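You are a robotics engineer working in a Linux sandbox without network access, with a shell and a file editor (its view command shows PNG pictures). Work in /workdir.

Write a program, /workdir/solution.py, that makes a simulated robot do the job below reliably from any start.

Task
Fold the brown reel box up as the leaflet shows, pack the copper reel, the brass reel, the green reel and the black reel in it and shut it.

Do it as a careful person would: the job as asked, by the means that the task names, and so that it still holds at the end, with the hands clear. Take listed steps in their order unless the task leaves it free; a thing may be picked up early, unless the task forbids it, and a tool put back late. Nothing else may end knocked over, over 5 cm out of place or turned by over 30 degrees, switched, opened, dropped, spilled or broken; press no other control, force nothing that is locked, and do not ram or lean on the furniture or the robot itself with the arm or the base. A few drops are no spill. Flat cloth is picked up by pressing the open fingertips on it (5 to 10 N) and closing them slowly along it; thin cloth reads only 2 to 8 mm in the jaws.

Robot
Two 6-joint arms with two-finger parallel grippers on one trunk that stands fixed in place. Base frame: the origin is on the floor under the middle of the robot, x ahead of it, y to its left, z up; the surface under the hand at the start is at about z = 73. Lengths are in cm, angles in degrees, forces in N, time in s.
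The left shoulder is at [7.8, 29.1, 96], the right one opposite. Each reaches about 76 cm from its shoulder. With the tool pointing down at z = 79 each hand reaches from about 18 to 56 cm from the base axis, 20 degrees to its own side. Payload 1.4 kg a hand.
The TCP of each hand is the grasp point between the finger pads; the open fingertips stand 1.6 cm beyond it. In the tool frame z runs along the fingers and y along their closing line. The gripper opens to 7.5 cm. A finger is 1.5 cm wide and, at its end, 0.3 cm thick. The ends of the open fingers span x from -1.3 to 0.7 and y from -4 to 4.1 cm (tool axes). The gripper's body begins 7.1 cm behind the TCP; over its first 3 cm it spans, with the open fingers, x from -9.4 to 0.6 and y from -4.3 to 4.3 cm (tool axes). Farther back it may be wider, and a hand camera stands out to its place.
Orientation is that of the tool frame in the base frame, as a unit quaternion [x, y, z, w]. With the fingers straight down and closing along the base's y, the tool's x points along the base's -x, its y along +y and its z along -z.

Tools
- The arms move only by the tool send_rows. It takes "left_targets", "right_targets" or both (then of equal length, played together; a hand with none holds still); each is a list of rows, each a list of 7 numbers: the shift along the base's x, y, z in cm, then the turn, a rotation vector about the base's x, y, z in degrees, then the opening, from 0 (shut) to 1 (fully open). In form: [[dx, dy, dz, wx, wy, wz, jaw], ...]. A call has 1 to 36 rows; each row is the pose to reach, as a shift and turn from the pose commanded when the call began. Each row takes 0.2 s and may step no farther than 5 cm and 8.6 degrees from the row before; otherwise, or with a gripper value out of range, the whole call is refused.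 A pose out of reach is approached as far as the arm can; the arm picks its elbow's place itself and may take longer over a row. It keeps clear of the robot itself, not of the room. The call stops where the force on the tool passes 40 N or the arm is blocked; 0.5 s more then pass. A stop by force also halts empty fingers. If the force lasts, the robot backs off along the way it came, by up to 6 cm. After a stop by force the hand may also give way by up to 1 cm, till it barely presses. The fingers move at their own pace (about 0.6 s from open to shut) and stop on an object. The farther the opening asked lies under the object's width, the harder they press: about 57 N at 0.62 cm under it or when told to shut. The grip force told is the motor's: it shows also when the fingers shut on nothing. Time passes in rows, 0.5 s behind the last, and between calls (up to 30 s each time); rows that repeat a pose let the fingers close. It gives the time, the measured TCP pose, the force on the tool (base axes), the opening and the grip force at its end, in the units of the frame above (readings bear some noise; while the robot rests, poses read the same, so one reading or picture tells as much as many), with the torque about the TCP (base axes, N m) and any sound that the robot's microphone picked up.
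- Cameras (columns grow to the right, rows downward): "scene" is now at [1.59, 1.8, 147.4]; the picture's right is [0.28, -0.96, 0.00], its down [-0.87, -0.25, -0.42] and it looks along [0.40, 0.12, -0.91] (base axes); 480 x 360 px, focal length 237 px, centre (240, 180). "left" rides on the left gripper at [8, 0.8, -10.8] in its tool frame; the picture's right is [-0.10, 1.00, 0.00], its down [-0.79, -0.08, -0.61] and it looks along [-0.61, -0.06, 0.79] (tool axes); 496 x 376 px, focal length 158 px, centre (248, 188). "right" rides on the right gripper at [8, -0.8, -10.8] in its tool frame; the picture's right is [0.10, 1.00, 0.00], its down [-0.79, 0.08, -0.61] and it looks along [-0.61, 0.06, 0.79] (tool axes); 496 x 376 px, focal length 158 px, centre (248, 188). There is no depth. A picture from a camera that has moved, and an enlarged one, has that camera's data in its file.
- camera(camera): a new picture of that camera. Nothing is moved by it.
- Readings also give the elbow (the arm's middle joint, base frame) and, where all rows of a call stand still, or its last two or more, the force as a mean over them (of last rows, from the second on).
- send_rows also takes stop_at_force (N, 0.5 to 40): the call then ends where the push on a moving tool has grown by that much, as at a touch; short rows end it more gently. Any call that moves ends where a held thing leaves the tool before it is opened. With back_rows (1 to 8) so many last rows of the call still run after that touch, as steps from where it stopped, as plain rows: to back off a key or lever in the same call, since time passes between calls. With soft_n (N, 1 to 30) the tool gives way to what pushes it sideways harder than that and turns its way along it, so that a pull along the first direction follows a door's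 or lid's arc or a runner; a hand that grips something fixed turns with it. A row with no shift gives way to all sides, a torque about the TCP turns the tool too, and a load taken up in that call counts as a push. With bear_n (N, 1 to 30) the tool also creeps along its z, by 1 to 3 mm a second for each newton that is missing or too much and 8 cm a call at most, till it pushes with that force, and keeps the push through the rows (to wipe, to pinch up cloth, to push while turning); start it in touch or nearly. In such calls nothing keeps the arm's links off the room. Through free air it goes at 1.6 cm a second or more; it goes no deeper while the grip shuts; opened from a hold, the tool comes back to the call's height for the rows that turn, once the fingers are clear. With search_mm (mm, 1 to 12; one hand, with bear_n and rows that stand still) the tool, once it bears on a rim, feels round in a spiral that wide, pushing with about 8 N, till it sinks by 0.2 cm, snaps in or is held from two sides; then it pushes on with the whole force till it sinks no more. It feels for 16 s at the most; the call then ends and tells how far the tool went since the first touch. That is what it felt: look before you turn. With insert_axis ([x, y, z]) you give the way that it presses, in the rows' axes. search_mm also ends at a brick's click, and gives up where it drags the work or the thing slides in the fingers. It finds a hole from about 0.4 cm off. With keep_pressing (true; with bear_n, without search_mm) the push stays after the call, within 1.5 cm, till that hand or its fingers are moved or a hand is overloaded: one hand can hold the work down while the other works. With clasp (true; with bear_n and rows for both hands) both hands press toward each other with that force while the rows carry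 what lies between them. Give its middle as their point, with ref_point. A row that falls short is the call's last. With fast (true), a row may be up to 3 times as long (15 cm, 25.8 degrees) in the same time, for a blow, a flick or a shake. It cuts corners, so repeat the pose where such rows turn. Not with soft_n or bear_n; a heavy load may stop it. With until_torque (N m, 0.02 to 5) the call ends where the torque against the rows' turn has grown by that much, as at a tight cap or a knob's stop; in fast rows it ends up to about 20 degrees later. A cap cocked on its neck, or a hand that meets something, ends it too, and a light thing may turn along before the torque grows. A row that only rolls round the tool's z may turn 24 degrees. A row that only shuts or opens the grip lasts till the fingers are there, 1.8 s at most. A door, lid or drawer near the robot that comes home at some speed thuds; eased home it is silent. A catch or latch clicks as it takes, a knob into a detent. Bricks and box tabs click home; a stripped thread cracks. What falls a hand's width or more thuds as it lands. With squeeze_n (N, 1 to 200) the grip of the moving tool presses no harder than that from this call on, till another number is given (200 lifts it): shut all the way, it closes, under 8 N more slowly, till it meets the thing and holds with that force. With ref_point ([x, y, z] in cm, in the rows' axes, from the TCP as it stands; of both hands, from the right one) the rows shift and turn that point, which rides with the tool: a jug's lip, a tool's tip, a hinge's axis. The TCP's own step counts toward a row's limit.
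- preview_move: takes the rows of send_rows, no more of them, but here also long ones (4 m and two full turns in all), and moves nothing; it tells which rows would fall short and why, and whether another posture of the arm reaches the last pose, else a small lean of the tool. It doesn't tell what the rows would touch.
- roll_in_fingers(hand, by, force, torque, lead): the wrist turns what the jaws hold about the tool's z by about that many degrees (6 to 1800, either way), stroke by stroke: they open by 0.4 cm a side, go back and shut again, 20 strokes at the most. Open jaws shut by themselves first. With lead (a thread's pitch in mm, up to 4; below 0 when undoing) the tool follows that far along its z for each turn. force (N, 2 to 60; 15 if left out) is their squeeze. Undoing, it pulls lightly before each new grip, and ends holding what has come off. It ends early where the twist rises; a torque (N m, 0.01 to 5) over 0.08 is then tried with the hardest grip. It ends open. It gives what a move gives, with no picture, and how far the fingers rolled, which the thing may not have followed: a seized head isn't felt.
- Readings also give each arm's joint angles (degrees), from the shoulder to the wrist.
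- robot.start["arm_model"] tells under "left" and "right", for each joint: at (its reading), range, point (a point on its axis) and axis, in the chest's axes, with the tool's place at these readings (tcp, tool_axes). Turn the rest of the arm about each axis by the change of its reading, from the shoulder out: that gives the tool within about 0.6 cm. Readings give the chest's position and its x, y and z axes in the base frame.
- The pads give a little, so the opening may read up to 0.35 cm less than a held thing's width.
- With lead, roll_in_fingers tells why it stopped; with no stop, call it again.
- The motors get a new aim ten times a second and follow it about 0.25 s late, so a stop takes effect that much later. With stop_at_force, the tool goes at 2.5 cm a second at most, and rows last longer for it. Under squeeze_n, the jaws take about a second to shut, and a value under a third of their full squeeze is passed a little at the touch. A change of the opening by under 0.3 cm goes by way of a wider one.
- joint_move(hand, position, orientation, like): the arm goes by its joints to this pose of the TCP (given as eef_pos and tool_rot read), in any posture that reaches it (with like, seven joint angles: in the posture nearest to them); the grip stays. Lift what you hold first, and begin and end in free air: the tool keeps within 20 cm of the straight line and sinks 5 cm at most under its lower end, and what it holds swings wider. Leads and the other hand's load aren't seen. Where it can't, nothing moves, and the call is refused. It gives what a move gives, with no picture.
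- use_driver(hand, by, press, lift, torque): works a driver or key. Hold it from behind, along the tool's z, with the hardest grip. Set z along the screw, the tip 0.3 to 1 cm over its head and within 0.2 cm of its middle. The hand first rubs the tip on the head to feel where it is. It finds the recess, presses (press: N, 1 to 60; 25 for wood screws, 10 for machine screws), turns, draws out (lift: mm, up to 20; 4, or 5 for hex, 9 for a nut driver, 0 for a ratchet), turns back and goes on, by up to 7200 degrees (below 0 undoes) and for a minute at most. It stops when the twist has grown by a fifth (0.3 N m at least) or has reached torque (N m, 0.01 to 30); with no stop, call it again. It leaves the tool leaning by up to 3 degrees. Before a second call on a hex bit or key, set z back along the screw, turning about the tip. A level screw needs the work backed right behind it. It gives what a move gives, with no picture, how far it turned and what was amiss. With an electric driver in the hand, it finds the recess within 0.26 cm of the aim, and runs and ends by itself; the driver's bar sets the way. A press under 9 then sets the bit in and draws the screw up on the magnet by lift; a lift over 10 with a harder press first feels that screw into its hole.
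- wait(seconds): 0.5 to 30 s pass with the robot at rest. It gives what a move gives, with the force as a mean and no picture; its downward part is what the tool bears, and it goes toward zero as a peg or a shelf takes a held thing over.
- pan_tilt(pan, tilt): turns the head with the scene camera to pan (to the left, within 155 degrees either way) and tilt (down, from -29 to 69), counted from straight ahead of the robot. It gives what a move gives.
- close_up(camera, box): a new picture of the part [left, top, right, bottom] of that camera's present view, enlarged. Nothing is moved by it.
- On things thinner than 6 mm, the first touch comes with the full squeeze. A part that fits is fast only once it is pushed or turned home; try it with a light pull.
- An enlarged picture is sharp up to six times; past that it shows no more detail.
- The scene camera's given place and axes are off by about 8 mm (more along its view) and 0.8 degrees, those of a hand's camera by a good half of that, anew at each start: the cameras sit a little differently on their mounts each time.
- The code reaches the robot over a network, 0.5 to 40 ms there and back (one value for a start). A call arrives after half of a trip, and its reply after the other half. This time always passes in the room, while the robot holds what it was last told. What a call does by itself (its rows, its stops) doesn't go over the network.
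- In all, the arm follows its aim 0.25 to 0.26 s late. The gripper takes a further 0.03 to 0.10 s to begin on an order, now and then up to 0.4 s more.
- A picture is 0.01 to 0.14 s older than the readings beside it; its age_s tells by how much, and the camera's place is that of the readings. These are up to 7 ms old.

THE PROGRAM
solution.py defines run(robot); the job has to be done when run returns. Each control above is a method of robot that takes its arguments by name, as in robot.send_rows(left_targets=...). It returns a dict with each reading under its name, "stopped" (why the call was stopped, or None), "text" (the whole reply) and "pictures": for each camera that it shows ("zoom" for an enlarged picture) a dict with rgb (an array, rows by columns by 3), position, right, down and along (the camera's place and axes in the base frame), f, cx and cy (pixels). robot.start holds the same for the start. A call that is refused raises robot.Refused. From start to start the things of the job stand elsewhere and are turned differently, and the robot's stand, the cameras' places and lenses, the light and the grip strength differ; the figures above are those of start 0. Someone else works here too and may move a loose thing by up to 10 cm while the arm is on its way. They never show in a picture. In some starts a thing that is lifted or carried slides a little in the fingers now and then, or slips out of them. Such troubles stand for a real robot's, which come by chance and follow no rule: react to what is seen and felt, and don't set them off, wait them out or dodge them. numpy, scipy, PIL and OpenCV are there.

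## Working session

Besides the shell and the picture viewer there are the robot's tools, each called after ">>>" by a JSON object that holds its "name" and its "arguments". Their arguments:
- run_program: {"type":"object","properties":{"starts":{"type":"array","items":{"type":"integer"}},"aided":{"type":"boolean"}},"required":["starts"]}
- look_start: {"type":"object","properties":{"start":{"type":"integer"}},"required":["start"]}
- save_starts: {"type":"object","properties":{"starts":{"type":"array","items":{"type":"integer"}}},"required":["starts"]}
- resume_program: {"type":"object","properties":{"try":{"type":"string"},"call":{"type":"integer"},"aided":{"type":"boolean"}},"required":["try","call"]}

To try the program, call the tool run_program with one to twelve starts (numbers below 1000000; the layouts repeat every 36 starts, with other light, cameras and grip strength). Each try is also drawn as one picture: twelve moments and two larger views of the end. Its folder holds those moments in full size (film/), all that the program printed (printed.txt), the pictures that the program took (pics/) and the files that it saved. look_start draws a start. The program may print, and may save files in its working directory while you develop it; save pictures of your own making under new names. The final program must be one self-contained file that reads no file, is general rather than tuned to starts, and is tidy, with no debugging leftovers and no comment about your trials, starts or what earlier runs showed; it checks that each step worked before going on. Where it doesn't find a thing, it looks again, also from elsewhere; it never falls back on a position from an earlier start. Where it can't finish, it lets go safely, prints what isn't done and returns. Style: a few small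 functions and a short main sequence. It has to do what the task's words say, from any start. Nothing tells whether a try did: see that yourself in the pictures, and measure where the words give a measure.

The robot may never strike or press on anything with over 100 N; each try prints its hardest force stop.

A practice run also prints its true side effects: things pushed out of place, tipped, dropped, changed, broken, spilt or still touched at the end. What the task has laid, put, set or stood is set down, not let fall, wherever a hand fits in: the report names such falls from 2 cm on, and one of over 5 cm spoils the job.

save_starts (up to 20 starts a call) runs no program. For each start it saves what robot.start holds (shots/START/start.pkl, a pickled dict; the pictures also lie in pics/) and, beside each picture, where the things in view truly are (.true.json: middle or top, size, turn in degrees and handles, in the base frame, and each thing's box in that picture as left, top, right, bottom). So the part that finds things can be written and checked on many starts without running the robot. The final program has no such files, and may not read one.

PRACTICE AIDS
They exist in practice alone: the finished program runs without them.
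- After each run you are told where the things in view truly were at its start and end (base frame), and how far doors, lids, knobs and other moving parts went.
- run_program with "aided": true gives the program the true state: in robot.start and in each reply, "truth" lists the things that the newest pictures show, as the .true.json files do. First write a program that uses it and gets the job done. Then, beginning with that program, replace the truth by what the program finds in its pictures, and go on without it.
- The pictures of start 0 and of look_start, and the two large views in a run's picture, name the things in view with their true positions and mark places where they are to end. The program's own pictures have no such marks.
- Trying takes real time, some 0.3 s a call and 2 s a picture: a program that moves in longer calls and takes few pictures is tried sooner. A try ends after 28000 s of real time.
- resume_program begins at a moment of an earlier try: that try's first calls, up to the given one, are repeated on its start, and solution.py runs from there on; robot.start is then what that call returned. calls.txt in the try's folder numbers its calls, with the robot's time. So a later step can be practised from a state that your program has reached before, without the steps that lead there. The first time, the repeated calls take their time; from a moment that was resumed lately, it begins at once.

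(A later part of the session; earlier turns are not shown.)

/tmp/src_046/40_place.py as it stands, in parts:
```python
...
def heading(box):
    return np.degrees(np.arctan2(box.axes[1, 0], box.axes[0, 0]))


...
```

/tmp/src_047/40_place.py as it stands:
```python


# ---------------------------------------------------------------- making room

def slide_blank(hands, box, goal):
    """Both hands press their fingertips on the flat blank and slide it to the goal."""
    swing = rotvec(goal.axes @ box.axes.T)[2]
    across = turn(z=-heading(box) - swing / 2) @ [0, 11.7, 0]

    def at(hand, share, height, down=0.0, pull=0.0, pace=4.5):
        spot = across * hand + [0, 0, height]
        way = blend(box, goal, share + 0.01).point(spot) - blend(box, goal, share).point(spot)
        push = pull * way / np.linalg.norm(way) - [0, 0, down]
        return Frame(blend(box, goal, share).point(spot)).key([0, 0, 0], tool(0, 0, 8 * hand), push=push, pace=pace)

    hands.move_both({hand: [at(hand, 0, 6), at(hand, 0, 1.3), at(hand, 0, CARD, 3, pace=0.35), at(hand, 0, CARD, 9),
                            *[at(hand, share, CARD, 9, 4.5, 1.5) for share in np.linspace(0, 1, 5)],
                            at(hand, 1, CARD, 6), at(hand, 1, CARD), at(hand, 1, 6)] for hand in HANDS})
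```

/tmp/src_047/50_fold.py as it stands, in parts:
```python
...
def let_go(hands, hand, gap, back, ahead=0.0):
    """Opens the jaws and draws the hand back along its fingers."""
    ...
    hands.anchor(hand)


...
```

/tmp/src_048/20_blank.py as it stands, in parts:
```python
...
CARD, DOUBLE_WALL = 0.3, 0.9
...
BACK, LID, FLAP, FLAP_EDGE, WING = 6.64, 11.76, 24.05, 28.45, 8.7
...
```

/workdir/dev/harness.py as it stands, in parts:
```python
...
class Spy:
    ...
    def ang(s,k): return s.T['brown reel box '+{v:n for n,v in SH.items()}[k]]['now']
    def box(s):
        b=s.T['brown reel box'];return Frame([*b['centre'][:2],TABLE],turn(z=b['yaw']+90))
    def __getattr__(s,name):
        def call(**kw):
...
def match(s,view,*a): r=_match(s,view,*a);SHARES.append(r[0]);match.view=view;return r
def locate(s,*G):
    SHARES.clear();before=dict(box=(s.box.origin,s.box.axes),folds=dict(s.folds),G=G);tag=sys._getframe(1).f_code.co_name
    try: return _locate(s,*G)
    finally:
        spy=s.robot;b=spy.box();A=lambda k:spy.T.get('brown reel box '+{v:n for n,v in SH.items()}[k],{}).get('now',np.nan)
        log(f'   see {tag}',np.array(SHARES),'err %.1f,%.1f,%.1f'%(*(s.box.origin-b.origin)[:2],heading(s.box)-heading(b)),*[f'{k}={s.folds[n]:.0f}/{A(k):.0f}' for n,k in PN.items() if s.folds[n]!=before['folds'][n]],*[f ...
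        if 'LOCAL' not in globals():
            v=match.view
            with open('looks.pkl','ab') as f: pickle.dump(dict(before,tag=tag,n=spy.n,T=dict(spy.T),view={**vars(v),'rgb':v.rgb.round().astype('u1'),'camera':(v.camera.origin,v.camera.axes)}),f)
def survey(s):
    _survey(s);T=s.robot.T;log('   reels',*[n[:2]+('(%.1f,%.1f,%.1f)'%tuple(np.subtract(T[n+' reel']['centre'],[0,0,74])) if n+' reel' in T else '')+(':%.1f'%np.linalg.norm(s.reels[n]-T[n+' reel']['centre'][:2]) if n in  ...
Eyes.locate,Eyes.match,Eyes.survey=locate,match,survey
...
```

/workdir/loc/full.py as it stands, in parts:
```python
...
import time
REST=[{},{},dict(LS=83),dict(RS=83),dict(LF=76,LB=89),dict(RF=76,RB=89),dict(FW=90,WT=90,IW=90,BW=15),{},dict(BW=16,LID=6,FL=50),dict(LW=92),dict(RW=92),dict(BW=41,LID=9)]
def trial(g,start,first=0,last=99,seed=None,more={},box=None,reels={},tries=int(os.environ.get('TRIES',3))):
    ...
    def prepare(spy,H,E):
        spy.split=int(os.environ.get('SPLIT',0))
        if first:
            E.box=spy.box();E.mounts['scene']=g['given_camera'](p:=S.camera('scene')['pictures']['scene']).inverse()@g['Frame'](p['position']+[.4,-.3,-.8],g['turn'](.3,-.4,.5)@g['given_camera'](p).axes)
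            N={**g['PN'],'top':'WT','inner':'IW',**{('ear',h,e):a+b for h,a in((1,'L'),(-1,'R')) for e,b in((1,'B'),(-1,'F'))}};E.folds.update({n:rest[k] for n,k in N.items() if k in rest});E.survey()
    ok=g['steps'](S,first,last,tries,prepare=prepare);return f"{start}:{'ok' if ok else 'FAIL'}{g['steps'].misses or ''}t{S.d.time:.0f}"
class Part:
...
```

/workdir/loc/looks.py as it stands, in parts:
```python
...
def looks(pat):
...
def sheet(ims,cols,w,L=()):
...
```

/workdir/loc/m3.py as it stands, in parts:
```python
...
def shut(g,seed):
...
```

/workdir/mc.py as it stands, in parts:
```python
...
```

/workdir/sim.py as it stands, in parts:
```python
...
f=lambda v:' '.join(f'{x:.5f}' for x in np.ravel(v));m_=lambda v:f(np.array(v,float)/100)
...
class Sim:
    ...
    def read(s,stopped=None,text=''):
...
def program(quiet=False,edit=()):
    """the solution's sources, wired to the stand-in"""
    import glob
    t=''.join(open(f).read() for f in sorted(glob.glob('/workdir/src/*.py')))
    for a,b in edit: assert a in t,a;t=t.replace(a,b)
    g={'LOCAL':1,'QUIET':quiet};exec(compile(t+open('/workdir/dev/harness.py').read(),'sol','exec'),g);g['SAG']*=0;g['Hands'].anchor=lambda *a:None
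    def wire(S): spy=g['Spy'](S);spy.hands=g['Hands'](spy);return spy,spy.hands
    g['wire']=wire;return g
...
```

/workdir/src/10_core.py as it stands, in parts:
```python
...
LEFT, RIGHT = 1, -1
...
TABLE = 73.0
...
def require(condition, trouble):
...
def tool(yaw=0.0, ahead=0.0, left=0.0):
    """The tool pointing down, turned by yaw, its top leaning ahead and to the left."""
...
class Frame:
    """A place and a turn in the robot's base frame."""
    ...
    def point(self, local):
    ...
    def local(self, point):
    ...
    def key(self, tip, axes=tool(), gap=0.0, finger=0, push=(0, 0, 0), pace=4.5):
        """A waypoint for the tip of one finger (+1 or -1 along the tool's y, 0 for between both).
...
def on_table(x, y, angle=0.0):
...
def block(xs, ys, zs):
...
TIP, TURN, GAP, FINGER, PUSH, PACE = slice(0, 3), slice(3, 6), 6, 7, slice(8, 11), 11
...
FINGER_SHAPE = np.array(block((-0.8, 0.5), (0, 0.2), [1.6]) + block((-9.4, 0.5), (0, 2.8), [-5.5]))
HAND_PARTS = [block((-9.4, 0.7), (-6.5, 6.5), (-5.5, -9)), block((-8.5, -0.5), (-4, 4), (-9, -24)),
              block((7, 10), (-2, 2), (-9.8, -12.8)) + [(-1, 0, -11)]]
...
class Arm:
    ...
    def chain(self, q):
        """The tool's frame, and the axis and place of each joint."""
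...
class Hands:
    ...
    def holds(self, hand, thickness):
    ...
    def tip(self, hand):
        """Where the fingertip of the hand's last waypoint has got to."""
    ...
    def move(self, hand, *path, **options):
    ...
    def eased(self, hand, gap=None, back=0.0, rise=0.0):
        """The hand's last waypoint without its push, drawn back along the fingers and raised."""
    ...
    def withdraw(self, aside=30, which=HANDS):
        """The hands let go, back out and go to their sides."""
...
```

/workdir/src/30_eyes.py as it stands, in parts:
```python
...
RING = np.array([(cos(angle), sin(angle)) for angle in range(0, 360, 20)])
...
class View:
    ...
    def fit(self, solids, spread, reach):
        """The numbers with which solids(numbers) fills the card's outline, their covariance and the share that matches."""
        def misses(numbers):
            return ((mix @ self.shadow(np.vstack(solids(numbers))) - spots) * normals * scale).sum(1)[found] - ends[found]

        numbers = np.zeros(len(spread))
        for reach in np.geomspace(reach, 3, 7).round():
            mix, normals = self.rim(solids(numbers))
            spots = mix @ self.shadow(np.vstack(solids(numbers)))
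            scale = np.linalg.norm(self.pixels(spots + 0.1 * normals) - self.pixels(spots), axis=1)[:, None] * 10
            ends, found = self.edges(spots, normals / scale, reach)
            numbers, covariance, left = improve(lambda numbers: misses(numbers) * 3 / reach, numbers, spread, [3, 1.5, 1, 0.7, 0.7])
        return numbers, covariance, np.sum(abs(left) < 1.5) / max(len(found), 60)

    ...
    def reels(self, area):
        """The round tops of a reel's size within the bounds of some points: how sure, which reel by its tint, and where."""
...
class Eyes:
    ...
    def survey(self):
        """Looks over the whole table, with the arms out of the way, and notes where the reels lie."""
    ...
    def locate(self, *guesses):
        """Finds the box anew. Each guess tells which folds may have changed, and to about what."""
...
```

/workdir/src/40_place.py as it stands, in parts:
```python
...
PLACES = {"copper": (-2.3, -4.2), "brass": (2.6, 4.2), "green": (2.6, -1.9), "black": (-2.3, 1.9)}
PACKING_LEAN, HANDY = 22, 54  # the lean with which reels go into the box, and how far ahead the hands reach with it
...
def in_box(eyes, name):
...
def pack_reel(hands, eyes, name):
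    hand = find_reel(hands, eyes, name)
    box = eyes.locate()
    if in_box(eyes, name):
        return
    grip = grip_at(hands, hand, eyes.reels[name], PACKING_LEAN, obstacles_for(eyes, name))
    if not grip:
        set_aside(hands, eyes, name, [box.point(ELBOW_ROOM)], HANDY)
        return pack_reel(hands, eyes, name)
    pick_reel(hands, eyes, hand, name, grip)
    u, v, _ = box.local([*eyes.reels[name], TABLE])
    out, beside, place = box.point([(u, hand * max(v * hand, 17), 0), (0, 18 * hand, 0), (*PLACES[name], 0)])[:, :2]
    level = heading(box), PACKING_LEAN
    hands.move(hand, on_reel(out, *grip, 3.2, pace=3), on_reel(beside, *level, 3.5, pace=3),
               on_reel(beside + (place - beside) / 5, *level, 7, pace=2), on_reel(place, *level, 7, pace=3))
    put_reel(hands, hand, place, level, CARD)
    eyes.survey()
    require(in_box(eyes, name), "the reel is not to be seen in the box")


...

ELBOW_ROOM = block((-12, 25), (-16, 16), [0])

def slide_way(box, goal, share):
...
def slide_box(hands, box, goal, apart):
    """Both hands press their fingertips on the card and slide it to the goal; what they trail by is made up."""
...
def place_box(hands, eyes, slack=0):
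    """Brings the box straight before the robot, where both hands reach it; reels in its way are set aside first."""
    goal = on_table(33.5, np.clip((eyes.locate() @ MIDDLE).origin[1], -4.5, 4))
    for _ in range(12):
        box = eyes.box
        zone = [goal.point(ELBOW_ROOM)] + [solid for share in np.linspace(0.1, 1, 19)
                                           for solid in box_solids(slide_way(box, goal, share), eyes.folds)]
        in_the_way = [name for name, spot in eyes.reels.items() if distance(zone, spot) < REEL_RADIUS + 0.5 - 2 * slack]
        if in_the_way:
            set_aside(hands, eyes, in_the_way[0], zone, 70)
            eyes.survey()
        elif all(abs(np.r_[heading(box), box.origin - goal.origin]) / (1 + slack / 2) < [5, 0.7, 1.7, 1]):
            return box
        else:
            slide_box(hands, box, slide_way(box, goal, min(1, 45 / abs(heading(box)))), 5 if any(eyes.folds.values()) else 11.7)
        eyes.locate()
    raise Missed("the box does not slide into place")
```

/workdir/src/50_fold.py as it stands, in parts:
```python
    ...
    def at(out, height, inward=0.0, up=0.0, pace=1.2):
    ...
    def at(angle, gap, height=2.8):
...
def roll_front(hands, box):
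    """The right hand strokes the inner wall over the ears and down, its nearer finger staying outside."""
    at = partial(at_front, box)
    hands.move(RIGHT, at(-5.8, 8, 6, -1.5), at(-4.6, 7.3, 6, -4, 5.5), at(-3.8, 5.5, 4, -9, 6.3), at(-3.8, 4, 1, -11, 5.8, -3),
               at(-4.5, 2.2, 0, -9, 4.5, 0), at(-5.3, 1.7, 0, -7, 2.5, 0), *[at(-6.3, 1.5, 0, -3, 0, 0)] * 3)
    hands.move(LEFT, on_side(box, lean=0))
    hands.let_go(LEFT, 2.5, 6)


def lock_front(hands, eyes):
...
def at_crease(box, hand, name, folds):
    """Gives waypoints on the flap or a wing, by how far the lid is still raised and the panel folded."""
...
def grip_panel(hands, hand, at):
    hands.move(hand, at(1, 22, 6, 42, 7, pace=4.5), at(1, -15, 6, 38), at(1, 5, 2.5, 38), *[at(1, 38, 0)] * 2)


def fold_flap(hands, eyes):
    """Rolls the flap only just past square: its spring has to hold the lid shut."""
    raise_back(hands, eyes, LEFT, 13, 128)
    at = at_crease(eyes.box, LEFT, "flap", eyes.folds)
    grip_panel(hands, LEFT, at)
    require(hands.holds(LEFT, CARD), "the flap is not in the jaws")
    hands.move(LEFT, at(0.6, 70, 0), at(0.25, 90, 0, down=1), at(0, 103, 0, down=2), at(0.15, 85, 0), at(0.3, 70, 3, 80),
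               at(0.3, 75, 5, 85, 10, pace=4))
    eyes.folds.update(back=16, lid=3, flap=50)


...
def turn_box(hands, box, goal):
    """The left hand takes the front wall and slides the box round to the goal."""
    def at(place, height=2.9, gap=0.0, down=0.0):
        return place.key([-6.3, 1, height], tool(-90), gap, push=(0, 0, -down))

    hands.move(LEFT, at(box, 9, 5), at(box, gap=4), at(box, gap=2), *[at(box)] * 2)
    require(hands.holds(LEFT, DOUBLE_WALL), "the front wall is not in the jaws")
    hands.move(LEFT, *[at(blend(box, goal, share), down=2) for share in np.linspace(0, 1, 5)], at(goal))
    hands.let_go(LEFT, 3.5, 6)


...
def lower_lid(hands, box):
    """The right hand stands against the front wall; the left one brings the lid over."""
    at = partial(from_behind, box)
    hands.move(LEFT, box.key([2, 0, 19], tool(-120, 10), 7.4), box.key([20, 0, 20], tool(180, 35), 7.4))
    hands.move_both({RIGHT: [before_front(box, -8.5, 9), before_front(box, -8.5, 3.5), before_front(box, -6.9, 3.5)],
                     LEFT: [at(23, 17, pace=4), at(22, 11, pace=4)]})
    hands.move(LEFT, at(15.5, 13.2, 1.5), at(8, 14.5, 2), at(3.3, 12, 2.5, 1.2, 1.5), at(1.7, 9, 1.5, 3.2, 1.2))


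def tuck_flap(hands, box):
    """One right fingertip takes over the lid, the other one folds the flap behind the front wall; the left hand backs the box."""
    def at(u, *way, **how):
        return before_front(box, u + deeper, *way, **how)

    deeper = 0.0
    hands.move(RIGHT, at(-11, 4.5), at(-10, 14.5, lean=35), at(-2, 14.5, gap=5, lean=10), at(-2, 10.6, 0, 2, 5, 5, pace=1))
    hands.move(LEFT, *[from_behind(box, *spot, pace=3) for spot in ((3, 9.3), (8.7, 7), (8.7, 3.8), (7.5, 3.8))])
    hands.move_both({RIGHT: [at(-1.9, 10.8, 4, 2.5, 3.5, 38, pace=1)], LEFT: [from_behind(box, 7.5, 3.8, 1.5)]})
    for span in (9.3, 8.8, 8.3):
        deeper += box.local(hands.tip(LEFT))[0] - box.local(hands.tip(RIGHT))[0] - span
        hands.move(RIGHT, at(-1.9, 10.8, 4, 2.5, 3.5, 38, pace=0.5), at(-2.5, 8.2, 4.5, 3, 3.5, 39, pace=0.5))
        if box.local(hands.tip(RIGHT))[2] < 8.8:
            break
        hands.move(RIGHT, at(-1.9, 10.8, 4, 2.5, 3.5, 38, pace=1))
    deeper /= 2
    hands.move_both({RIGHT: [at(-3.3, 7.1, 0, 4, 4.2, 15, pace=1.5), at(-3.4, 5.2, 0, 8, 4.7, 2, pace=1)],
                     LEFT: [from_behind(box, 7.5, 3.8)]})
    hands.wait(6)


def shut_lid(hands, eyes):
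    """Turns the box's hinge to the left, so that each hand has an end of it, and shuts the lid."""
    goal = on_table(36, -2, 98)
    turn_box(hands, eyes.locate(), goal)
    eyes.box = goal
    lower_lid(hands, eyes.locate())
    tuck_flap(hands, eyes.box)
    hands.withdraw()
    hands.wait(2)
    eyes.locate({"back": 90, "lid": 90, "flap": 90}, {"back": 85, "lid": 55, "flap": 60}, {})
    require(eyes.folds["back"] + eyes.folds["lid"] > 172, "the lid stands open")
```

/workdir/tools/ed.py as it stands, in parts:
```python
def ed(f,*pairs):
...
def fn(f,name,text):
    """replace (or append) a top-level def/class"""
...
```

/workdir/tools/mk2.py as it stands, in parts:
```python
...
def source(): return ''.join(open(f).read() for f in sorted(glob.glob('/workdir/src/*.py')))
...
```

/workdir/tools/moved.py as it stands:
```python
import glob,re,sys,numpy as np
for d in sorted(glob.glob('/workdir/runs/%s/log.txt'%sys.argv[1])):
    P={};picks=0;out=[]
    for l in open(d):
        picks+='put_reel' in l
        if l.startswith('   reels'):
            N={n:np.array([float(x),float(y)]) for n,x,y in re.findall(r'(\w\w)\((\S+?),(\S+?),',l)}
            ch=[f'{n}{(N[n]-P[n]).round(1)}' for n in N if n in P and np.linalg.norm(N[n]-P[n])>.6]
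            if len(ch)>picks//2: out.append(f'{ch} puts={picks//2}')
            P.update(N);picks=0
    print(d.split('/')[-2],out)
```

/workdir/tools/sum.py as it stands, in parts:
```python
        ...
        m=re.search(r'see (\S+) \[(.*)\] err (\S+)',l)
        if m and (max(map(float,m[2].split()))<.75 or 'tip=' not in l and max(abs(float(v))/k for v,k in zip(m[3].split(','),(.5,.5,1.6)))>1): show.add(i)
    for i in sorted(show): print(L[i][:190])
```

```bash
cd /workdir && PYTHONPATH=tools python3 - <<'E'
from ed import *
ed('src/50_fold.py',
'''    hands.move(hand, at(1, 22, 6, 42, 7, pace=4.5), at(1, -15, 6, 38), at(1, 5, 2.5, 38), *[at(1, 38, 0)] * 2)
''','''    """The lower finger gets under the panel without touching the table, and the jaws shut."""
    under = at(1, -15, 6, 38)
    under[2] = max(under[2], TABLE + 3.2)
    hands.move(hand, at(1, 22, 6, 42, 7, pace=4.5), under, at(1, 5, 2.5, 38), *[at(1, 38, 0)] * 2)
    require(hands.holds(hand, CARD), "the panel is not in the jaws")
''',
'''    require(hands.holds(LEFT, CARD), "the flap is not in the jaws")
    hands.move(LEFT, at(0.6, 70, 0), at(0.25, 90, 0, down=1), at(0, 103, 0, down=2), at(0.15, 85, 0), at(0.3, 70, 3, 80),
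               at(0.3, 75, 5, 85, 10, pace=4))
''','''    hands.move(LEFT, at(0.6, 70, 0), at(0.25, 90, 0, down=1), at(0, 103, 0, down=2), at(0.25, 80, 0), at(1.1, 45, 0),
               at(0.5, 60, 0), at(0.45, 65, 3, 75), at(0.45, 70, 5, 80, 10, pace=4))
''',
'''    hands.let_go(LEFT, 2.5, 6)
''','''    hands.let_go(LEFT, 2.5, 6)
    hands.withdraw(which=[LEFT])
''',
'''    for span in (9.3, 8.8, 8.3):''','''    for span in (9.1, 8.6, 8.1):''',
'''at(-2.5, 8.2, 4.5, 3, 3.5, 39, pace=0.5))
        if box.local(hands.tip(RIGHT))[2] < 8.8:''','''at(-2.6, 7.7, 4.5, 3, 3.5, 39, pace=0.5))
        if box.local(hands.tip(RIGHT))[2] < 8.25:''',
'''    hands.move(LEFT, box.key([2, 0, 19], tool(-120, 10), 7.4), box.key([20, 0, 20], tool(180, 35), 7.4))''',
'''    hands.move(LEFT, hands.eased(LEFT, rise=3), box.key([2, 0, 20], tool(-120, 10), 7.4), box.key([20, 0, 20], tool(180, 35), 7.4))''')
fn('src/50_fold.py','shut_lid','''
def shut_lid(hands, eyes):
    """Turns the box's hinge to the left, so that each hand has an end of it, and shuts the lid."""
    def lid_angle():
        eyes.survey()
        eyes.locate({}, *[{"back": back, "lid": lid, "flap": max(lid, 50)} for back, lid in ((48, 42), (85, 50), (89, 92))])
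        return eyes.folds["back"] + eyes.folds["lid"]

    if lid_angle() < 110:
        goal = on_table(36, -2, 98)
        turn_box(hands, eyes.box, goal)
        eyes.box = goal
        eyes.locate()
    lower_lid(hands, eyes.box)
    tuck_flap(hands, eyes.box)
    require(lid_angle() > 172 and not any(in_box(eyes, name) for name in PLACES), "the lid stands open")
''')
ed('src/30_eyes.py','np.sum(abs(left) < 1.5) / max(len(found), 60)','np.sum(abs(left) < np.maximum(1.5, 0.2 * scale[found, 0])) / max(len(found), 60)')
ed('src/40_place.py','''            slide_box(hands, box, slide_way(box, goal, min(1, 45 / abs(heading(box)))), 5 if any(eyes.folds.values()) else 11.7)
''','''            eyes.box = slide_way(box, goal, min(1, 45 / abs(heading(box))))
            slide_box(hands, box, eyes.box, 5 if any(eyes.folds.values()) else 11.7)
            hands.withdraw()
''')
E
grep -h "grip_panel" runs/051_*/log.txt | grep -o "w[0-9.]*\(/[0-9]*\)\?" | tr '\n' ' '
cat > loc/sweep.py <<'E'
# footprint of the hands below reel height during the fold
import sys;sys.path.insert(0,'/workdir');sys.path.insert(0,'/workdir/loc');from full import *
g=program();g['log']=lambda *t:None;A=g['Arm'];old=A.aim;P={}
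def aim(s,key):
    r=old(s,key);f=sys._getframe(1)
    while f.f_code.co_name in('move','move_both','commands','let_go','<dictcomp>','<listcomp>'): f=f.f_back
    p=s.chain(s.q)[0];F=g['FINGER_SHAPE'];pts=np.vstack([(np.linspace(F[:4],F[4:],15).reshape(-1,3)+[0,key[6]/2,0])*[1,k,1] for k in(1,-1)]+[np.linspace(np.array(h)[:,None],np.array(h)[None],9).reshape(-1,3) for h in g['HAND_PARTS']])
    w=p.point(pts);w=w[w[:,2]<75.5]
    if len(w): P.setdefault((f.f_code.co_name,f.f_back.f_code.co_name,s.name),[]).append(w)
    return r
A.aim=aim;print(trial(g,3,1,11,box=(33.5,0,0),reels=dict(copper=(30,-30),green=(42,-30),brass=(30,26),black=(42,26))))
for k,v in P.items():
    v=np.vstack(v);o=v[abs(v[:,1])>14.5];print(k,v.min(0).round(1),v.max(0).round(1),(o[:,0].min().round(1),o[:,0].max().round(1)) if len(o) else '')
E
timeout 500 python3 loc/sweep.py
```

```text
w0.18/59 w6.38 w w5.94 w w5.77 w w0.19/53 w0.18/53 w6.47 w w0.21/53 w0.19/58 w0.21/59 w0.22/59 w0.20/56 w0.25/57 w0.17/57 w0.18/60 w0.19/60 w0.21/60 w0.18/59 w5.95 w w0.17/59 w0.19/59 3:okt229
('start_side', 'fold_side', 'left') [31.9  6.3 72.9] [36.2 16.3 75.5] (np.float64(31.9), np.float64(36.2))
('raise_side', 'fold_side', 'left') [30.7  3.1 73.2] [35.5 16.3 75.5] (np.float64(31.8), np.float64(35.5))
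('raise_side', 'fold_side', 'right') [ 30.5 -17.5  73.2] [35.8 -4.3 75.5] (np.float64(32.0), np.float64(35.8))
('withdraw', 'fold_side', 'right') [30.5 -6.6 73.2] [34.9 -4.3 75.4] 
('start_side', 'fold_side', 'right') [ 32.1 -17.3  72.9] [36.5 -7.3 75.5] (np.float64(32.1), np.float64(36.5))
('withdraw', 'fold_side', 'left') [30.7  3.1 73.2] [35.1  5.4 75.4] 
('fold_ears', 'steps', 'right') [46.2 -9.8 73.2] [50.6 -7.5 75.5] 
('withdraw', 'fold_ears', 'right') [46.2 -9.8 73.2] [50.6 -7.5 75.4] 
('fold_ears', 'steps', 'left') [45.8  6.8 73.2] [50.2  9.  75.5] 
('withdraw', 'fold_ears', 'left') [45.8  6.8 73.2] [50.2  9.  75.4] 
('tip_tray', 'fold_front', 'left') [36.2  6.9 74.8] [37.6 11.5 75.5] 
('lift_front', 'fold_front', 'left') [36.3  8.6 75. ] [36.6  9.2 75.5] 
('roll_front', 'fold_front', 'right') [24.5 -3.8 74.2] [29.8 -2.2 75.3] 
('roll_front', 'fold_front', 'left') [36.3  7.6 75.1] [36.3 10.5 75.2] 
('hold_front', 'lock_front', 'right') [27.1 -3.7 74.2] [28.3 -2.1 75.1] 
('lock_front', 'steps', 'right') [27.1 -3.7 74.2] [28.3 -2.1 75.1] 
('hold_front', 'raise_back', 'right') [24.1 -3.5 74.2] [25.3 -1.9 75.1] 
('raise_back', 'fold_flap', 'left') [49.6 10.9 73.1] [60.  28.  75.5] (np.float64(49.6), np.float64(60.0))
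('hold_front', 'fold_wing', 'right') [24.1 -3.4 74.2] [25.3 -1.8 75.1] 
('grip_panel', 'fold_wing', 'left') [31.6 13.3 72.3] [50.  22.7 75.5] (np.float64(31.6), np.float64(50.0))
('fold_wing', 'steps', 'left') [47.4  0.9 73.1] [50.3  7.5 75.5] 
('withdraw', 'hold_front', 'right') [22.6 -3.4 74.2] [26.8 -1.8 75.1] 
('hold_front', 'fold_wing', 'left') [21.6  1.6 74.2] [27.8  3.3 75.1] 
('grip_panel', 'fold_wing', 'right') [ 31.9 -23.4  72.4] [ 50.3 -13.6  75.5] (np.float64(31.9), np.float64(50.3))
('fold_wing', 'steps', 'right') [47.4 -7.8 73.1] [50.4 -1.2 75.5] 
('hold_front', 'raise_back', 'left') [24.1  1.8 74.2] [25.3  3.4 75.1] 
('raise_back', 'stand_lid', 'right') [ 49.4 -23.1  73.1] [59.9 -6.  75.5] (np.float64(49.4), np.float64(59.9))
('hold_front', 'stand_lid', 'left') [26.6  1.6 74.2] [30.3  3.3 75.1] 
('withdraw', 'stand_lid', 'left') [27.6  1.6 74.2] [31.8  3.2 75.1] 
```

```bash
cd /workdir && grep -n "cam\b\|stalk" sim.py | head -8 | cut -c1-260; cat > /tmp/a.py <<'E'
import sys;sys.path.insert(0,'/workdir/tools');import mk2
exec(mk2.source());np.set_printoptions(precision=1,suppress=True)
for bw in (7,13,18,24):
  at=at_crease(on_table(31,0),1,'wing',dict(back=bw,lid=3))
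  for k in (at(1,22,6,42,7),at(1,-15,6,38),at(1,5,2.5,38),at(1,38,0)):
    p=Frame(k[TIP]-[0,0,73],tool(*k[TURN]))@Frame([.15,0,-1.6]);f=np.vstack([(FINGER_SHAPE+[0,k[GAP]/2,0])*[1,s,1] for s in(1,-1)])
    print(bw,'turn',k[TURN],'finger',p.point(f)[:,2].reshape(4,4).min(1),'cam centre',p.point([8,.8,-10.8]),[p.point(h)[:,2].min().round(1) for h in HAND_PARTS])
E
python3 /tmp/a.py | sed 's/np.float64//g'
```

```text
34:        x+=f'<geom name="{a}_cam" type="sphere" size=".016" pos="{m_(T([8.5,.8 if a=="l" else -.8,-11.3]))}" {hard}/><geom name="{a}_stalk" type="capsule" size=".004" fromto="{m_(T([[8,0,-11],[-2,0,-11]]))}" {hard}/>'
162:            if t==0 or (t==2 and z[0]<.002) or (('cam' in n or 'stalk' in n) and np.linalg.norm(d.geom_xpos[i]*100-pos)<7): continue
7 turn [  9.4 -41.4  44.9] finger [1.9 3.4 6.4 9.8] cam centre [35.1 20.7  6. ] [(2.8), (6.9), (3.7)]
7 turn [ 10.3 -41.7  48.6] finger [-1.6 -0.5  3.2  6.3] cam centre [35.7 17.3  2.3] [(-1.2), (2.9), (0.0)]
7 turn [ 10.3 -41.7  48.6] finger [0.8 1.9 2.9 6. ] cam centre [35.6 17.4  3.3] [(-0.1), (3.9), (1.0)]
7 turn [ 10.3 -41.7  48.6] finger [3.3 4.4 3.5 6.6] cam centre [35.3 16.8  4.9] [(1.4), (5.4), (2.6)]
13 turn [  6.7 -46.   46.2] finger [ 3.   4.1  7.4 10.4] cam centre [34.5 20.7  5.7] [(3.5), (7.4), (3.3)]
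13 turn [  7.4 -46.   50. ] finger [-0.4  0.3  4.3  7. ] cam centre [35.5 17.3  2.1] [(-0.3), (3.5), (-0.3)]
13 turn [  7.4 -46.   50. ] finger [1.9 2.6 4.  6.6] cam centre [35.2 17.4  3.1] [(0.7), (4.5), (0.7)]
13 turn [  7.4 -46.   50. ] finger [4.4 5.1 4.6 7.2] cam centre [34.8 16.8  4.6] [(2.2), (6.0), (2.2)]
18 turn [  4.4 -49.8  47.5] finger [ 3.9  4.7  8.2 10.8] cam centre [34.  20.7  5.4] [(4.1), (7.8), (3.0)]
18 turn [  4.9 -49.6  51.4] finger [0.6 1.  5.2 7.5] cam centre [35.4 17.3  1.9] [(0.4), (4.0), (-0.5)]
18 turn [  4.9 -49.6  51.4] finger [2.9 3.2 4.9 7.1] cam centre [35.  17.4  2.8] [(1.3), (5.0), (0.4)]
18 turn [  4.9 -49.6  51.4] finger [5.3 5.6 5.4 7.7] cam centre [34.4 16.8  4.3] [(2.8), (6.5), (1.9)]
24 turn [  1.5 -54.2  49.2] finger [ 5.   5.3  9.1 11.2] cam centre [33.5 20.7  5. ] [(4.7), (8.2), (2.5)]
24 turn [  1.7 -53.7  53.3] finger [1.9 1.8 6.2 8. ] cam centre [35.2 17.3  1.6] [(1.2), (4.6), (-0.8)]
24 turn [  1.7 -53.7  53.3] finger [4.  4.  5.9 7.7] cam centre [34.7 17.4  2.6] [(2.1), (5.5), (0.1)]
24 turn [  1.7 -53.7  53.3] finger [6.3 6.3 6.5 8.2] cam centre [34.  16.8  4. ] [(3.5), (6.9), (1.5)]
```

```bash
cd /workdir && PYTHONPATH=tools python3 - <<'E'
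from ed import *
ed('src/50_fold.py','''    under = at(1, -15, 6, 38)
    under[2] = max(under[2], TABLE + 3.2)''','''    under = at(1, 5, 5.5, 38, 3.2)
    under[2] = max(under[2], TABLE + 3)''')
ed('src/40_place.py','ELBOW_ROOM = block((-12, 25), (-16, 16), [0])','ELBOW_ROOM = np.array([block((-12, 25), (-16, 16), [0]), block((15, 21), (-18.5, 18.5), [0])])',
'[box.point(ELBOW_ROOM)], HANDY','box.point(ELBOW_ROOM), HANDY','[goal.point(ELBOW_ROOM)] + [solid for share in np.linspace(0.1, 1, 19)\n                                           for','[*goal.point(ELBOW_ROOM)] + [solid for share in np.linspace(0.1, 1, 19)\n                                            for')
E
(time timeout 570 python3 loc/full.py 0:36 0 2) 2>&1 | tail -5
```

```text
0:okt78!r_cam,plate0.0 | 1:okt55!ik | 2:okt82!ik | 3:okt68 | 4:okt80!ik | 5:okt91!ik | 6:okt91 | 7:okt78!ik | 8:okt79 | 9:okt89 | 10:okt79!ik | 11:okt63 | 12:okt172!ik | 13:okt69 | 14:okt74 | 15:okt94!ik!l_cam,plate0.7 | 16:okt103!ik | 17:okt73 | 18:okt90!ik | 19:okt77 | 20:okt97!ik | 21:okt95!ik | 22:okt83!ik | 23:okt65 | 24:okt80!ik | 25:okt88 | 26:okt64 | 27:okt79 | 28:okt91 | 29:okt94!ik | 30:okt63 | 31:okt69!ik | 32:okt78!ik | 33:okt106!ik | 34:okt80 | 35:okt79 | 
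real	4m51.878s
user	9m18.377s
sys	0m4.551s
```

```bash
cd /workdir && (time timeout 280 python3 loc/full.py 0:12 7 11) 2>&1 | tail -4 | head -2;  (time timeout 280 python3 loc/full.py 0:16 15 16) 2>&1 | tail -4 | head -2
```

```text
0:okt82 | 1:okt82!cam | 2:okt82!cam | 3:okt82!cam | 4:okt82 | 5:okt82 | 6:okt82!cam | 7:okt82 | 8:okt82!cam | 9:okt82!cam | 10:okt82!cam | 11:okt82 | 
real	0m54.816s
0:FAIL['15:the lid stands open', '15:the lid stands open', '15:the lid stands open']t136 | 1:FAIL['15:the lid stands open', '15:the lid stands open', '15:the lid stands open']t136 | 2:FAIL['15:the lid stands open', '15:the lid stands open', '15:the lid stands open']t136 | 3:FAIL['15:the lid stands open', '15:the lid stands open', '15:the lid stands open']t136 | 4:FAIL['15:the lid stands open', '15:the lid stands open', '15:the lid stands open']t136 | 5:FAIL['15:the lid stands open', '15:the lid stands open', '15:the lid stands open']t136 | 6:FAIL['15:the lid stands open', '15:the lid stands open', '15:the lid stands open']t136 | 7:FAIL['15:the lid stands open', '15:the lid stands open', '15:the lid stands open']t136 | 8:FAIL['15:the lid stands open', '15:the lid stands open', '15:the lid stands open']t136 | 9:FAIL['15:the lid stands open', '15:the lid stands open', '15:the lid stands open']t136 | 10:FAIL['15:the lid stands open', '15:the lid stands open', '15:the lid stands open']t136 | 11:FAIL['15:the lid stands open', '15:the lid stands open', '15:the lid stands open']t136 | 12:FAIL['15:the lid stands open', '15:the lid stands open', '15:the lid stands open']t136 | 13:FAIL['15:the lid stands open', '15:the lid stands open', '15:the lid stands open']t136 | 14:FAIL['15:the lid stands open', '15:the lid stands open', '15:the lid stands open']t136 | 15:FAIL['15:the lid stands open',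 '15:the lid stands open', '15:the lid stands open']t136 | 
real	2m56.521s
```

```bash
cd /workdir && python3 loc/full.py 1 7 11; grep "_cam\|_stalk\|_body\|_motor" /tmp/full.log | cut -c1-220; TRIES=1 python3 loc/full.py 1 15 16; cut -c1-200 /tmp/full.log
```

```text
1:okt82 9.780373573303223
1:FAIL['15:the lid stands open']t51 9.203890800476074
#3 withdraw t=2 box(36.1,5.0,0.0;0/0) RS=89 LS=89 RF=89 LF=89 RB=89 LB=89 FW=90 WT=90 IW=90 BW=38 LID=8 FL=50 RW=92 LW=92 |l F8 w7.50 |r F8 w7.50 
   reels co(33.7,0.8,0.3):0.3 br(38.7,9.1,0.3):0.1 gr(38.6,3.0,0.3):0.2 bl(33.8,6.9,0.3):0.1
#5 withdraw t=3 |l F5 w7.50 |r F4 w7.50 
   reels co(33.8,0.8,0.3):0.3 br(38.7,9.1,0.3):0.1 gr(38.7,3.0,0.3):0.1 bl(33.8,6.9,0.3):0.2
   see lid_angle [0.94 0.94 0.49 0.62] err -0.0,-0.0,-0.0 BW=39/38 FL=47/50 LS=89/89 RS=89/89
#8 turn_box t=7 |l F3 w1.03/57 IW:l_tipp=58 FW:l_tipn=56
#9 turn_box t=11 box(35.6,-2.0,0.0;99/0) |l e-0.4,0.0,-0.1 F16 w1.03/57 FW:l_tipn=58 IW:l_tipp=58
#10 turn_box t=13 |l e0.1,-0.2,0.5 F5 w3.50 FW:l_tipn=57 IW:l_tipp=57
   see shut_lid [0.91] err -0.0,-0.0,-0.1 BW=37/38 FL=47/50 LS=101/89 RS=89/89
#12 lower_lid t=16 |l F8 w7.40 
#13 lower_lid t=20 box(35.7,-1.7,0.0;97/0) |l F5 w7.40 |r F4 w-0.05 
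#14 lower_lid t=23 BW=90 LID=57 |l e0.2,-0.6,0.5 F8 w7.40 LID:l_tipn=6
#15 tuck_flap t=26 LID=61 FL=53 |r F5 w5.00 LID:l_tipn=3 LID:r_tipp=3 LID:l_tipp=2 GAP1.9,l_finp,r_finp
#16 tuck_flap t=28 LID=63 |l F8 w7.40 LID:r_tipp=2 BW:l_tipn=3
#17 tuck_flap t=30 box(36.1,-1.7,0.0;98/0) BW=87 LID=64 FL=95 |l F6 w7.40 |r F7 w3.51/1 FL:r_tipn=5 BW:l_tipn=5 LID:r_tipp=2
#18 tuck_flap t=33 box(36.3,-1.4,0.0;99/0) LID=81 FL=102 |r e0.5,-0.3,-0.1 F8 w3.55/5 BW:l_tipn=6 FL:r_tipn=6 LID:r_tipp=6
#19 tuck_flap t=35 LID=94 FL=84 |l F2 w7.40 |r F11 w4.70 BW:l_tipn=7 FL:r_tipn=5 LID:r_tipp=9 FL:IW=3 BW:l_tipp=2 B:FL=6
#20 tuck_flap(w) t=41 box(36.5,-1.7,0.0;100/0) B:FL=8 FL:IW=3 BW:l_tipp=2 BW:l_tipn=2 LID:r_tipp=12
#21 withdraw t=45 |l F9 w7.50 |r F8 w7.50 B:FL=6 FL:IW=2 BW:l_tipp=2 LID:r_tipp=8
   reels co(41.5,-3.4,0.3):0.1 br(32.3,-0.0,0.3):0.1 gr(38.4,1.0,0.3):0.0 bl(35.4,-4.4,0.3):0.2
   see lid_angle [0.4  0.45 0.7  0.91] err -0.1,-0.0,0.0 BW=87/87 LID=92/95 FL=92/82 LS=111/90 RS=89/90
!!! MISSED shut the lid the lid stands open
#24 withdraw t=47 |l F8 w7.50 FL:IW=2
#25 withdraw t=49 |r F8 w7.50 FL:IW=2
#26 withdraw t=50 |l F2 w7.50 FL:IW=2
#27 withdraw t=51 |r F3 w7.50 FL:IW=2
```

```bash
cd /workdir && sed -n 150,185p sim.py | cut -c1-250; cat > /tmp/a.py <<'E'
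exec(open('/workdir/loc/looks.py').read())
for r in ['048_start0','049_start9']+['051_start%d'%k for k in(48,52,56,65,70)]:
    d=list(looks(r))[-1];v=d['view'];E=d['E'];G=[{}]+[{"back": back, "lid": lid, "flap": max(lid, 50)} for back, lid in ((48, 42), (85, 50), (89, 92))]
    print(r,[(round(s,2),round(f['back']),round(f['lid'])) for s,b,f in[E.match(v,E.box,g) for g in G]].__repr__().replace('np.float64',''))
    for bl in (0.1,1.5):
        v.rgb=cv2.GaussianBlur(v.rgb,(0,0),bl);print('   ',[(round(float(m),2),n,s) for m,n,s in v.reels(d['true'].origin[:2]+RING*9)])
E
python3 /tmp/a.py
```

```text
        import json,glob
        T={t['name']:t for n in(start,) for f in glob.glob(f'/workdir/shots/{n}/pics/*.true.json') for t in json.load(open(f))['things']};b=T['brown reel box'];s.blk=np.array(T.get('slide block',{'centre':[55,max(b['centre'][1]-36,-48)]})['centre'][:
        super().__init__(box or (*b['centre'][:2],b['yaw']+90),seed,var,rest,reels=[reels.get(n) or T.get(n+' reel',{'centre':(60,-35)})['centre'] for n in REELS])
    def shot(s,pos,R,f,c,size,gpos=None,gR=None):
        m,d=s.m,s.d;im=np.zeros((size[1]*2,size[0]*2,3),'u1');im[:]=(110,105,85);a=np.arange(16)*np.pi/8;ring=np.c_[np.cos(a),np.sin(a),0*a];bx,by=s.blk
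        def fill(P,col):
            L=(np.array(P,float)-pos)@R;A,B=L[L[:,2]>=1],L[L[:,2]<1]
            if len(B) and len(A): A=np.r_[A,(A[:,None]+(B-A[:,None])*((A[:,None,2:]-1)/(A[:,None,2:]-B[:,2:]))).reshape(-1,3)]
            if len(A): cv2.fillConvexPoly(im,cv2.convexHull((((c+f*A[:,:2]/A[:,2:])*2-.5)*4).round().astype('i4')),col,8,2)
        fill([(x,y,73) for x in(bx-33,bx+45) for y in(by+68.5,-120)],(128,140,148));fill([(bx+x,by+y,z) for x in(-4.5,4.5) for y in(-2.2,2.2) for z in(73,74.6)],(230,170,70));L=[]
        for i,n in enumerate(s.gn):
            t,z=m.geom_type[i],m.geom_size[i]
            if t==0 or (t==2 and z[0]<.002) or (('cam' in n or 'stalk' in n) and np.linalg.norm(d.geom_xpos[i]*100-pos)<7): continue
            if t==7: k=m.geom_dataid[i];P=m.mesh_vert[m.mesh_vertadr[k]:][:m.mesh_vertnum[k]]
            elif t==6: P=np.array([(x,y,w) for x in(-1,1) for y in(-1,1) for w in(-1,1)])*z
            else: P=np.r_[ring*z[0]+[0,0,z[1] or z[0]],ring*z[0]-[0,0,z[1] or z[0]]]
            P=(P@d.geom_xmat[i].reshape(3,3).T+d.geom_xpos[i])*100;L.append((P[:,2].mean()+4*(n in REELS)+20*('_' in n)-9*(n in('BW','LB','RB','LS','RS')),n,P))
        for _,n,P in sorted(L,key=lambda l:l[0]):
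            if n in REELS: fill(P,tuple(.6*v for v in s.COL[n]));fill(P[:16],s.COL[n])
            else: fill(P,(220,185,140) if n in PAN else (225,225,230) if 'link' in n else (65,65,68))
        gR=R if gR is None else gR;return dict(rgb=cv2.resize(im,size,interpolation=cv2.INTER_AREA),position=pos if gpos is None else gpos,right=gR[:,0],down=gR[:,1],along=gR[:,2],f=f,cx=c[0],cy=c[1])
    def close_up(s,camera,box):
        k=480/(box[2]-box[0]);R=np.array([[0,-1,0],[-.9066,0,-.422],[.422,0,-.9066]]).T;p=np.array([1.9,0,147.4])
        return dict(s.read(),pictures={'zoom':s.shot(p+[.4,-.3,-.8],Rot.from_rotvec([.3,-.4,.5],degrees=True).as_matrix()@R,220*k,(np.array([240,180])-box[:2])*k,(480,360),p,R)})
    def camera(s,camera):
        if camera=='scene': return dict(s.read(),pictures={'scene':s.close_up(0,[0,0,480,360])['pictures']['zoom']})
        h=1 if camera=='left' else -1;M=Rot.from_matrix(np.array([[-.1*h,1,0],[-.79,-.08*h,-.61],[-.61,-.06*h,.79]]).T).as_matrix();c=np.array([8,.8*h,-10.8]);p,R,_=s.K[camera].fk(s.meas(camera)+s.off[camera]);g,G,_=s.K[camera].fk(s.meas(camera))
        return dict(s.read(),pictures={camera:s.shot(p+R@c,R@M,158,np.array([248,188]),(496,376),g+G@c,G@M)})
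048_start0 [((0.34), 37, 7), ((0.37), 48, 42), ((0.61), 106, 73), ((0.84), 88, 92)]
    []
    []
049_start9 [((0.37), 36, 5), ((0.76), 86, 93), ((0.84), 95, 83), ((0.86), 86, 92)]
    []
    []
051_start48 [((0.34), 36, 5), ((0.39), 48, 42), ((0.65), 88, 90), ((0.83), 88, 92)]
    []
    []
051_start52 [((0.3), 30, 5), ((0.34), 48, 42), ((0.53), 106, 76), ((0.79), 91, 92)]
    []
    []
051_start56 [((0.52), 45, 5), ((0.96), 47, 43), ((0.56), 103, 76), ((0.84), 99, 92)]
    [(0.61, 'copper', array([29.4 ,  5.84])), (4.24, 'brass', array([31.4 ,  0.24])), (3.41, 'black', array([34.2 , -4.16])), (4.0, 'green', array([38.2 ,  1.64])), (2.59, 'copper', array([41.4 , -3.96]))]
    [(0.53, 'copper', array([29.4 ,  5.84])), (4.32, 'brass', array([31.4 ,  0.24])), (2.99, 'black', array([34.2 , -4.16])), (4.06, 'green', array([38.2 ,  1.64])), (2.22, 'copper', array([41.4 , -3.96]))]
051_start65 [((0.31), 38, 5), ((0.38), 48, 42), ((0.64), 106, 75), ((0.81), 87, 92)]
    []
    []
051_start70 [((0.3), 39, 5), ((0.35), 48, 42), ((0.59), 107, 74), ((0.79), 88, 92)]
    []
    []
```

```bash
cd /workdir && sed -i "s/+20\*('_' in n)-9/+20*('_' in n)+3*(n=='LID')-9/" sim.py && PYTHONPATH=tools python3 - <<'E'
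from ed import *
ed('dev/harness.py',"    def box(s):\n","    def box(s):\n        if not s.T: return Frame([0,0,TABLE])\n",
"+(':%.1f'%np.linalg.norm(s.reels[n]-T[n+' reel']['centre'][:2]) if n in s.reels and n+' reel' in T else ':?')","+(':%.1f'%np.linalg.norm(s.reels[n]-T[n+' reel']['centre'][:2]) if n in s.reels and n+' reel' in T else '(%.1f,%.1f,)'%tuple(s.reels[n]) if n in s.reels else ':?')",
"'err %.1f,%.1f,%.1f'%(","('err' if spy.T else 'at')+' %.1f,%.1f,%.1f'%(")
ed('tools/sum.py',"\\] err (\\S+)',l)","\\] (?:err|at) (\\S+)',l)","or 'tip=' not in l and","or 'tip=' not in l and '] err' in l and")
E
timeout 280 python3 loc/full.py 0:12 15 16; cat > /tmp/b.py <<'E'
import sys;sys.path.insert(0,'/workdir');sys.path.insert(0,'/workdir/loc');from full import *
from mc import _one
R={n:tuple(np.array([36,-2])+[-v,u]) for n,(u,v) in {"copper": (-2.3, -4.2), "brass": (2.6, 4.2), "green": (2.6, -1.9), "black": (-2.3, 1.9)}.items()}
with mp.Pool(2) as p:
    for more in (dict(BW=48,LID=42),dict(BW=85,LID=50)):
        print(p.map(_one,[(Part(15,16,more=more,box=(36,-2,92),reels=R),(),s) for s in range(6)]))
E
echo; python3 /tmp/b.py
```

```text
0:okt45 | 1:okt45 | 2:okt45 | 3:okt45 | 4:okt45 | 5:okt45 | 6:okt45 | 7:okt45 | 8:okt45 | 9:okt45 | 10:okt45 | 11:okt45 | 
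["0:FAIL['15:the front wall is not in the', '15:the front wall is not in the', '15:stopped: the force passed it']t44!stop!ik", "1:FAIL['15:the front wall is not in the', '15:the front wall is not in the', '15:stopped: the force passed it']t42!stop!ik", "2:FAIL['15:the front wall is not in the', '15:the front wall is not in the', '15:stopped: the force passed it']t45!stop!ik", "3:FAIL['15:the front wall is not in the', '15:the front wall is not in the', '15:stopped: the force passed it']t45!stop!ik", "4:FAIL['15:the front wall is not in the', '15:the front wall is not in the', '15:the front wall is not in the']t43", "5:FAIL['15:the front wall is not in the', '15:the front wall is not in the', '15:stopped: the force passed it']t45!stop!ik"]
['0:okt37', '1:okt37', '2:okt37', '3:okt37', '4:okt37', '5:okt37']
```

```bash
cd /workdir && sed -i 's/dict(FW=90,WT=90,IW=90,BW=15)/dict(FW=90,WT=90,IW=90,BW=15)/; s/E.folds.update({n:rest\[k\] for n,k in N.items() if k in rest});/E.folds.update({n:90 if first>5 and n[0] in("side","ear") else rest[k] for n,k in N.items() if k in rest});/' loc/full.py; cat > loc/case.py <<'E'
# usage: case.py "trial kwargs" [regex [sheet kwargs]]
import sys;sys.path.insert(0,'/workdir');sys.path.insert(0,'/workdir/loc');from full import *
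R={n:tuple(np.array([36,-2])+[-v,u]) for n,(u,v) in {"copper": (-2.3, -4.2), "brass": (2.6, 4.2), "green": (2.6, -1.9), "black": (-2.3, 1.9)}.items()}
a=sys.argv[1:];g=program();f=open('/tmp/full.log','w');g['log']=lambda *t:print(*t,file=f,flush=True);print(eval('trial(g,%s)'%a[0]))
if len(a)>1: trial.S.sheet(a[1],**eval('dict(%s)'%(a+[''])[2]))
E
python3 loc/case.py "1,15,16,more=dict(BW=48,LID=42),box=(36,-2,92),reels=R,tries=1"; cut -c1-200 /tmp/full.log | head
```

```text
1:FAIL['15:the front wall is not in the']t15
#3 withdraw t=2 box(36.0,-2.0,0.0;92/0) RS=89 LS=89 RF=89 LF=89 RB=89 LB=89 FW=90 WT=90 IW=90 BW=47 LID=42 FL=50 RW=92 LW=92 |l F8 w7.50 |r F8 w7.50 
   reels co(40.2,-4.3,0.3):0.2 br(31.8,0.7,0.3):0.2 gr(37.9,0.6,0.3):0.1 bl(34.1,-4.2,0.3):0.1
#5 withdraw t=3 |l F5 w7.50 |r F4 w7.50 
   reels co(40.2,-4.3,0.3):0.2 br(31.9,0.7,0.3):0.2 gr(38.0,0.7,0.3):0.1 bl(34.1,-4.2,0.3):0.1
   see lid_angle [1.   1.   0.46 0.74] err -0.0,-0.0,-0.1 BW=47/47 FL=51/50
#8 turn_box t=8 box(36.1,-2.2,0.0;92/0) BW=90 LID=88 FL=1 |l e0.2,0.4,3.0 F13 w-0.05 LID:l_tipn=2 LID:l_tipp=15 BW:RB=3 FL:WT=14 BW:LB=3 FL:l_tipn=6 FL:l_tipp=5
!!! MISSED shut the lid the front wall is not in the jaws
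#9 withdraw t=11 BW=48 LID=45 FL=25 |l F8 w7.50 FL:WT=12 BW:LB=2 BW:RB=2 LID:l_tipp=7 FL:l_tipp=3 FL:l_tipn=6 LB:LW=4 RB:RW=4
#10 withdraw t=13 |r F8 w7.50 
#11 withdraw t=14 |l e-0.4,0.1,0.0 F2 w7.50 
```

```bash
cd /workdir && PYTHONPATH=tools python3 - <<'E'
from ed import *
ed('src/50_fold.py',"hands.move(LEFT, at(box, 9, 5), at(box, gap=4)","hands.move(LEFT, at(box, 22, 5), at(box, 9, 5), at(box, gap=4)")
E
python3 /tmp/b.py; python3 tools/mk2.py all
```

```text
["0:FAIL['15:the lid stands open', '15:stopped: the force passed it', '15:the lid stands open']t111!stop!ik", "1:FAIL['15:the lid stands open', '15:stopped: the force passed it', '15:stopped: the force passed it']t77!stop!ik", "2:FAIL['15:the lid stands open', '15:the lid stands open', '15:the lid stands open']t171!ik", "3:FAIL['15:the lid stands open', '15:the lid stands open', '15:the lid stands open']t156!ik", "4:FAIL['15:the lid stands open', '15:stopped: the force passed it', '15:stopped: the force passed it']t75!stop!ik", "5:ok['15:the lid stands open']t92!ik"]
['0:okt37', '1:okt37', '2:okt37', '3:okt37', '4:okt38', '5:okt37']
```

```bash
cd /workdir && SPLIT=4 python3 loc/case.py "1,15,16,more=dict(BW=48,LID=42),box=(36,-2,92),reels=R,tries=1"; cut -c1-200 /tmp/full.log | sed -n 6,34p
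```

```text
1:FAIL['15:the lid stands open']t63
   see lid_angle [1.   1.   0.45 0.74] err 0.0,-0.0,-0.1 BW=47/47 FL=52/50
#9 turn_box.4 t=5 |l F8 w6.79 !!ik l [48, 52, 33, 86, 89, 51] 10/0.2 
#10 turn_box.8 t=6 |l F9 w6.07 
#11 turn_box.12 t=7 |l F16 w5.36 
#12 turn_box.16 t=9 |l F24 w5.00 
#13 turn_box.20 t=10 |l F2 w2.00 
#14 turn_box.24 t=11 |l e-0.2,0.1,-0.5 F2 w1.03/57 FW:l_tipn=57 IW:l_tipp=57
#15 turn_box.4 t=12 box(35.9,-2.2,0.0;96/0) |l F15 w1.02/57 FW:l_tipn=58 IW:l_tipp=57
#16 turn_box.8 t=13 box(36.1,-2.0,0.0;99/0) |l e-0.0,-0.1,-0.5 F11 w1.02/57 FW:l_tipn=58 IW:l_tipp=57
#17 turn_box.4 t=14 |l F3 w3.50 FW:l_tipn=57 IW:l_tipp=57
#18 turn_box.8 t=15 |l F4 w3.50 
   see shut_lid [1.] err -0.0,-0.0,-0.0 BW=46/47
#20 lower_lid.4 t=16 |l F14 w5.84 
#21 lower_lid.8 t=17 BW=42 LID=40 |l F10 w7.40 
#22 lower_lid.12 t=18 BW=47 LID=43 |l F8 w7.40 
#23 lower_lid.16 t=19 |l F8 w7.40 
#24 lower_lid.4 t=20 |l F7 w7.40 |r F3 w5.36 
#25 lower_lid.8 t=21 |l F4 w7.40 |r F3 w3.21 
#26 lower_lid.12 t=23 |l F5 w7.40 |r F7 w1.07 
#27 lower_lid.16 t=24 box(36.2,-1.8,0.0;98/0) |l F5 w7.40 |r F3 w-0.05 
#28 lower_lid.20 t=24 |l F4 w7.40 |r F6 w-0.05 
#29 lower_lid.4 t=26 |l F5 w7.40 
#30 lower_lid.8 t=27 BW=57 LID=49 |l F8 w7.40 
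#31 lower_lid.12 t=28 RS=92 LS=92 RB=126 LB=118 BW=67 LID=60 RW=99 LW=100 |l F14 w7.40 LID:l_tipn=8 LB:LW=19 RB:RW=16 B:LF=3 LID:l_tipp=3
#32 lower_lid.16 t=29 RB=110 LB=122 BW=71 LID=77 RW=148 LW=144 |l e0.4,-1.5,1.7 F10 w7.40 B:LF=4 B:RF=10 LID:l_tipp=10 LID:l_tipn=15 LB:LW=52 RB:RW=31 B:brass=2
#33 tuck_flap.4 t=30 |r F2 w-0.05 B:LF=3 B:RF=3 LID:l_tipn=5 LB:LW=5 RB:RW=6
#34 tuck_flap.8 t=31 box(36.5,-1.9,0.0;98/0) RB=112 |r F8 w2.50 B:LF=3 B:RF=3 LID:l_tipn=5 LB:LW=5 RB:RW=5
#35 tuck_flap.12 t=33 LW=145 |r F3 w5.00 B:LF=3 B:RF=3 LID:l_tipn=5 LB:LW=5 RB:RW=5 GAP1.9,l_body,r_finp
#36 tuck_flap.16 t=33 RB=110 LB=120 LID=80 RW=153 LW=149 |r F5 w5.00 B:LF=3 B:RF=3 LID:l_tipn=5 LB:LW=5 RB:RW=6 LID:r_tipp=5 GAP1.8,l_finp,r_finp
```

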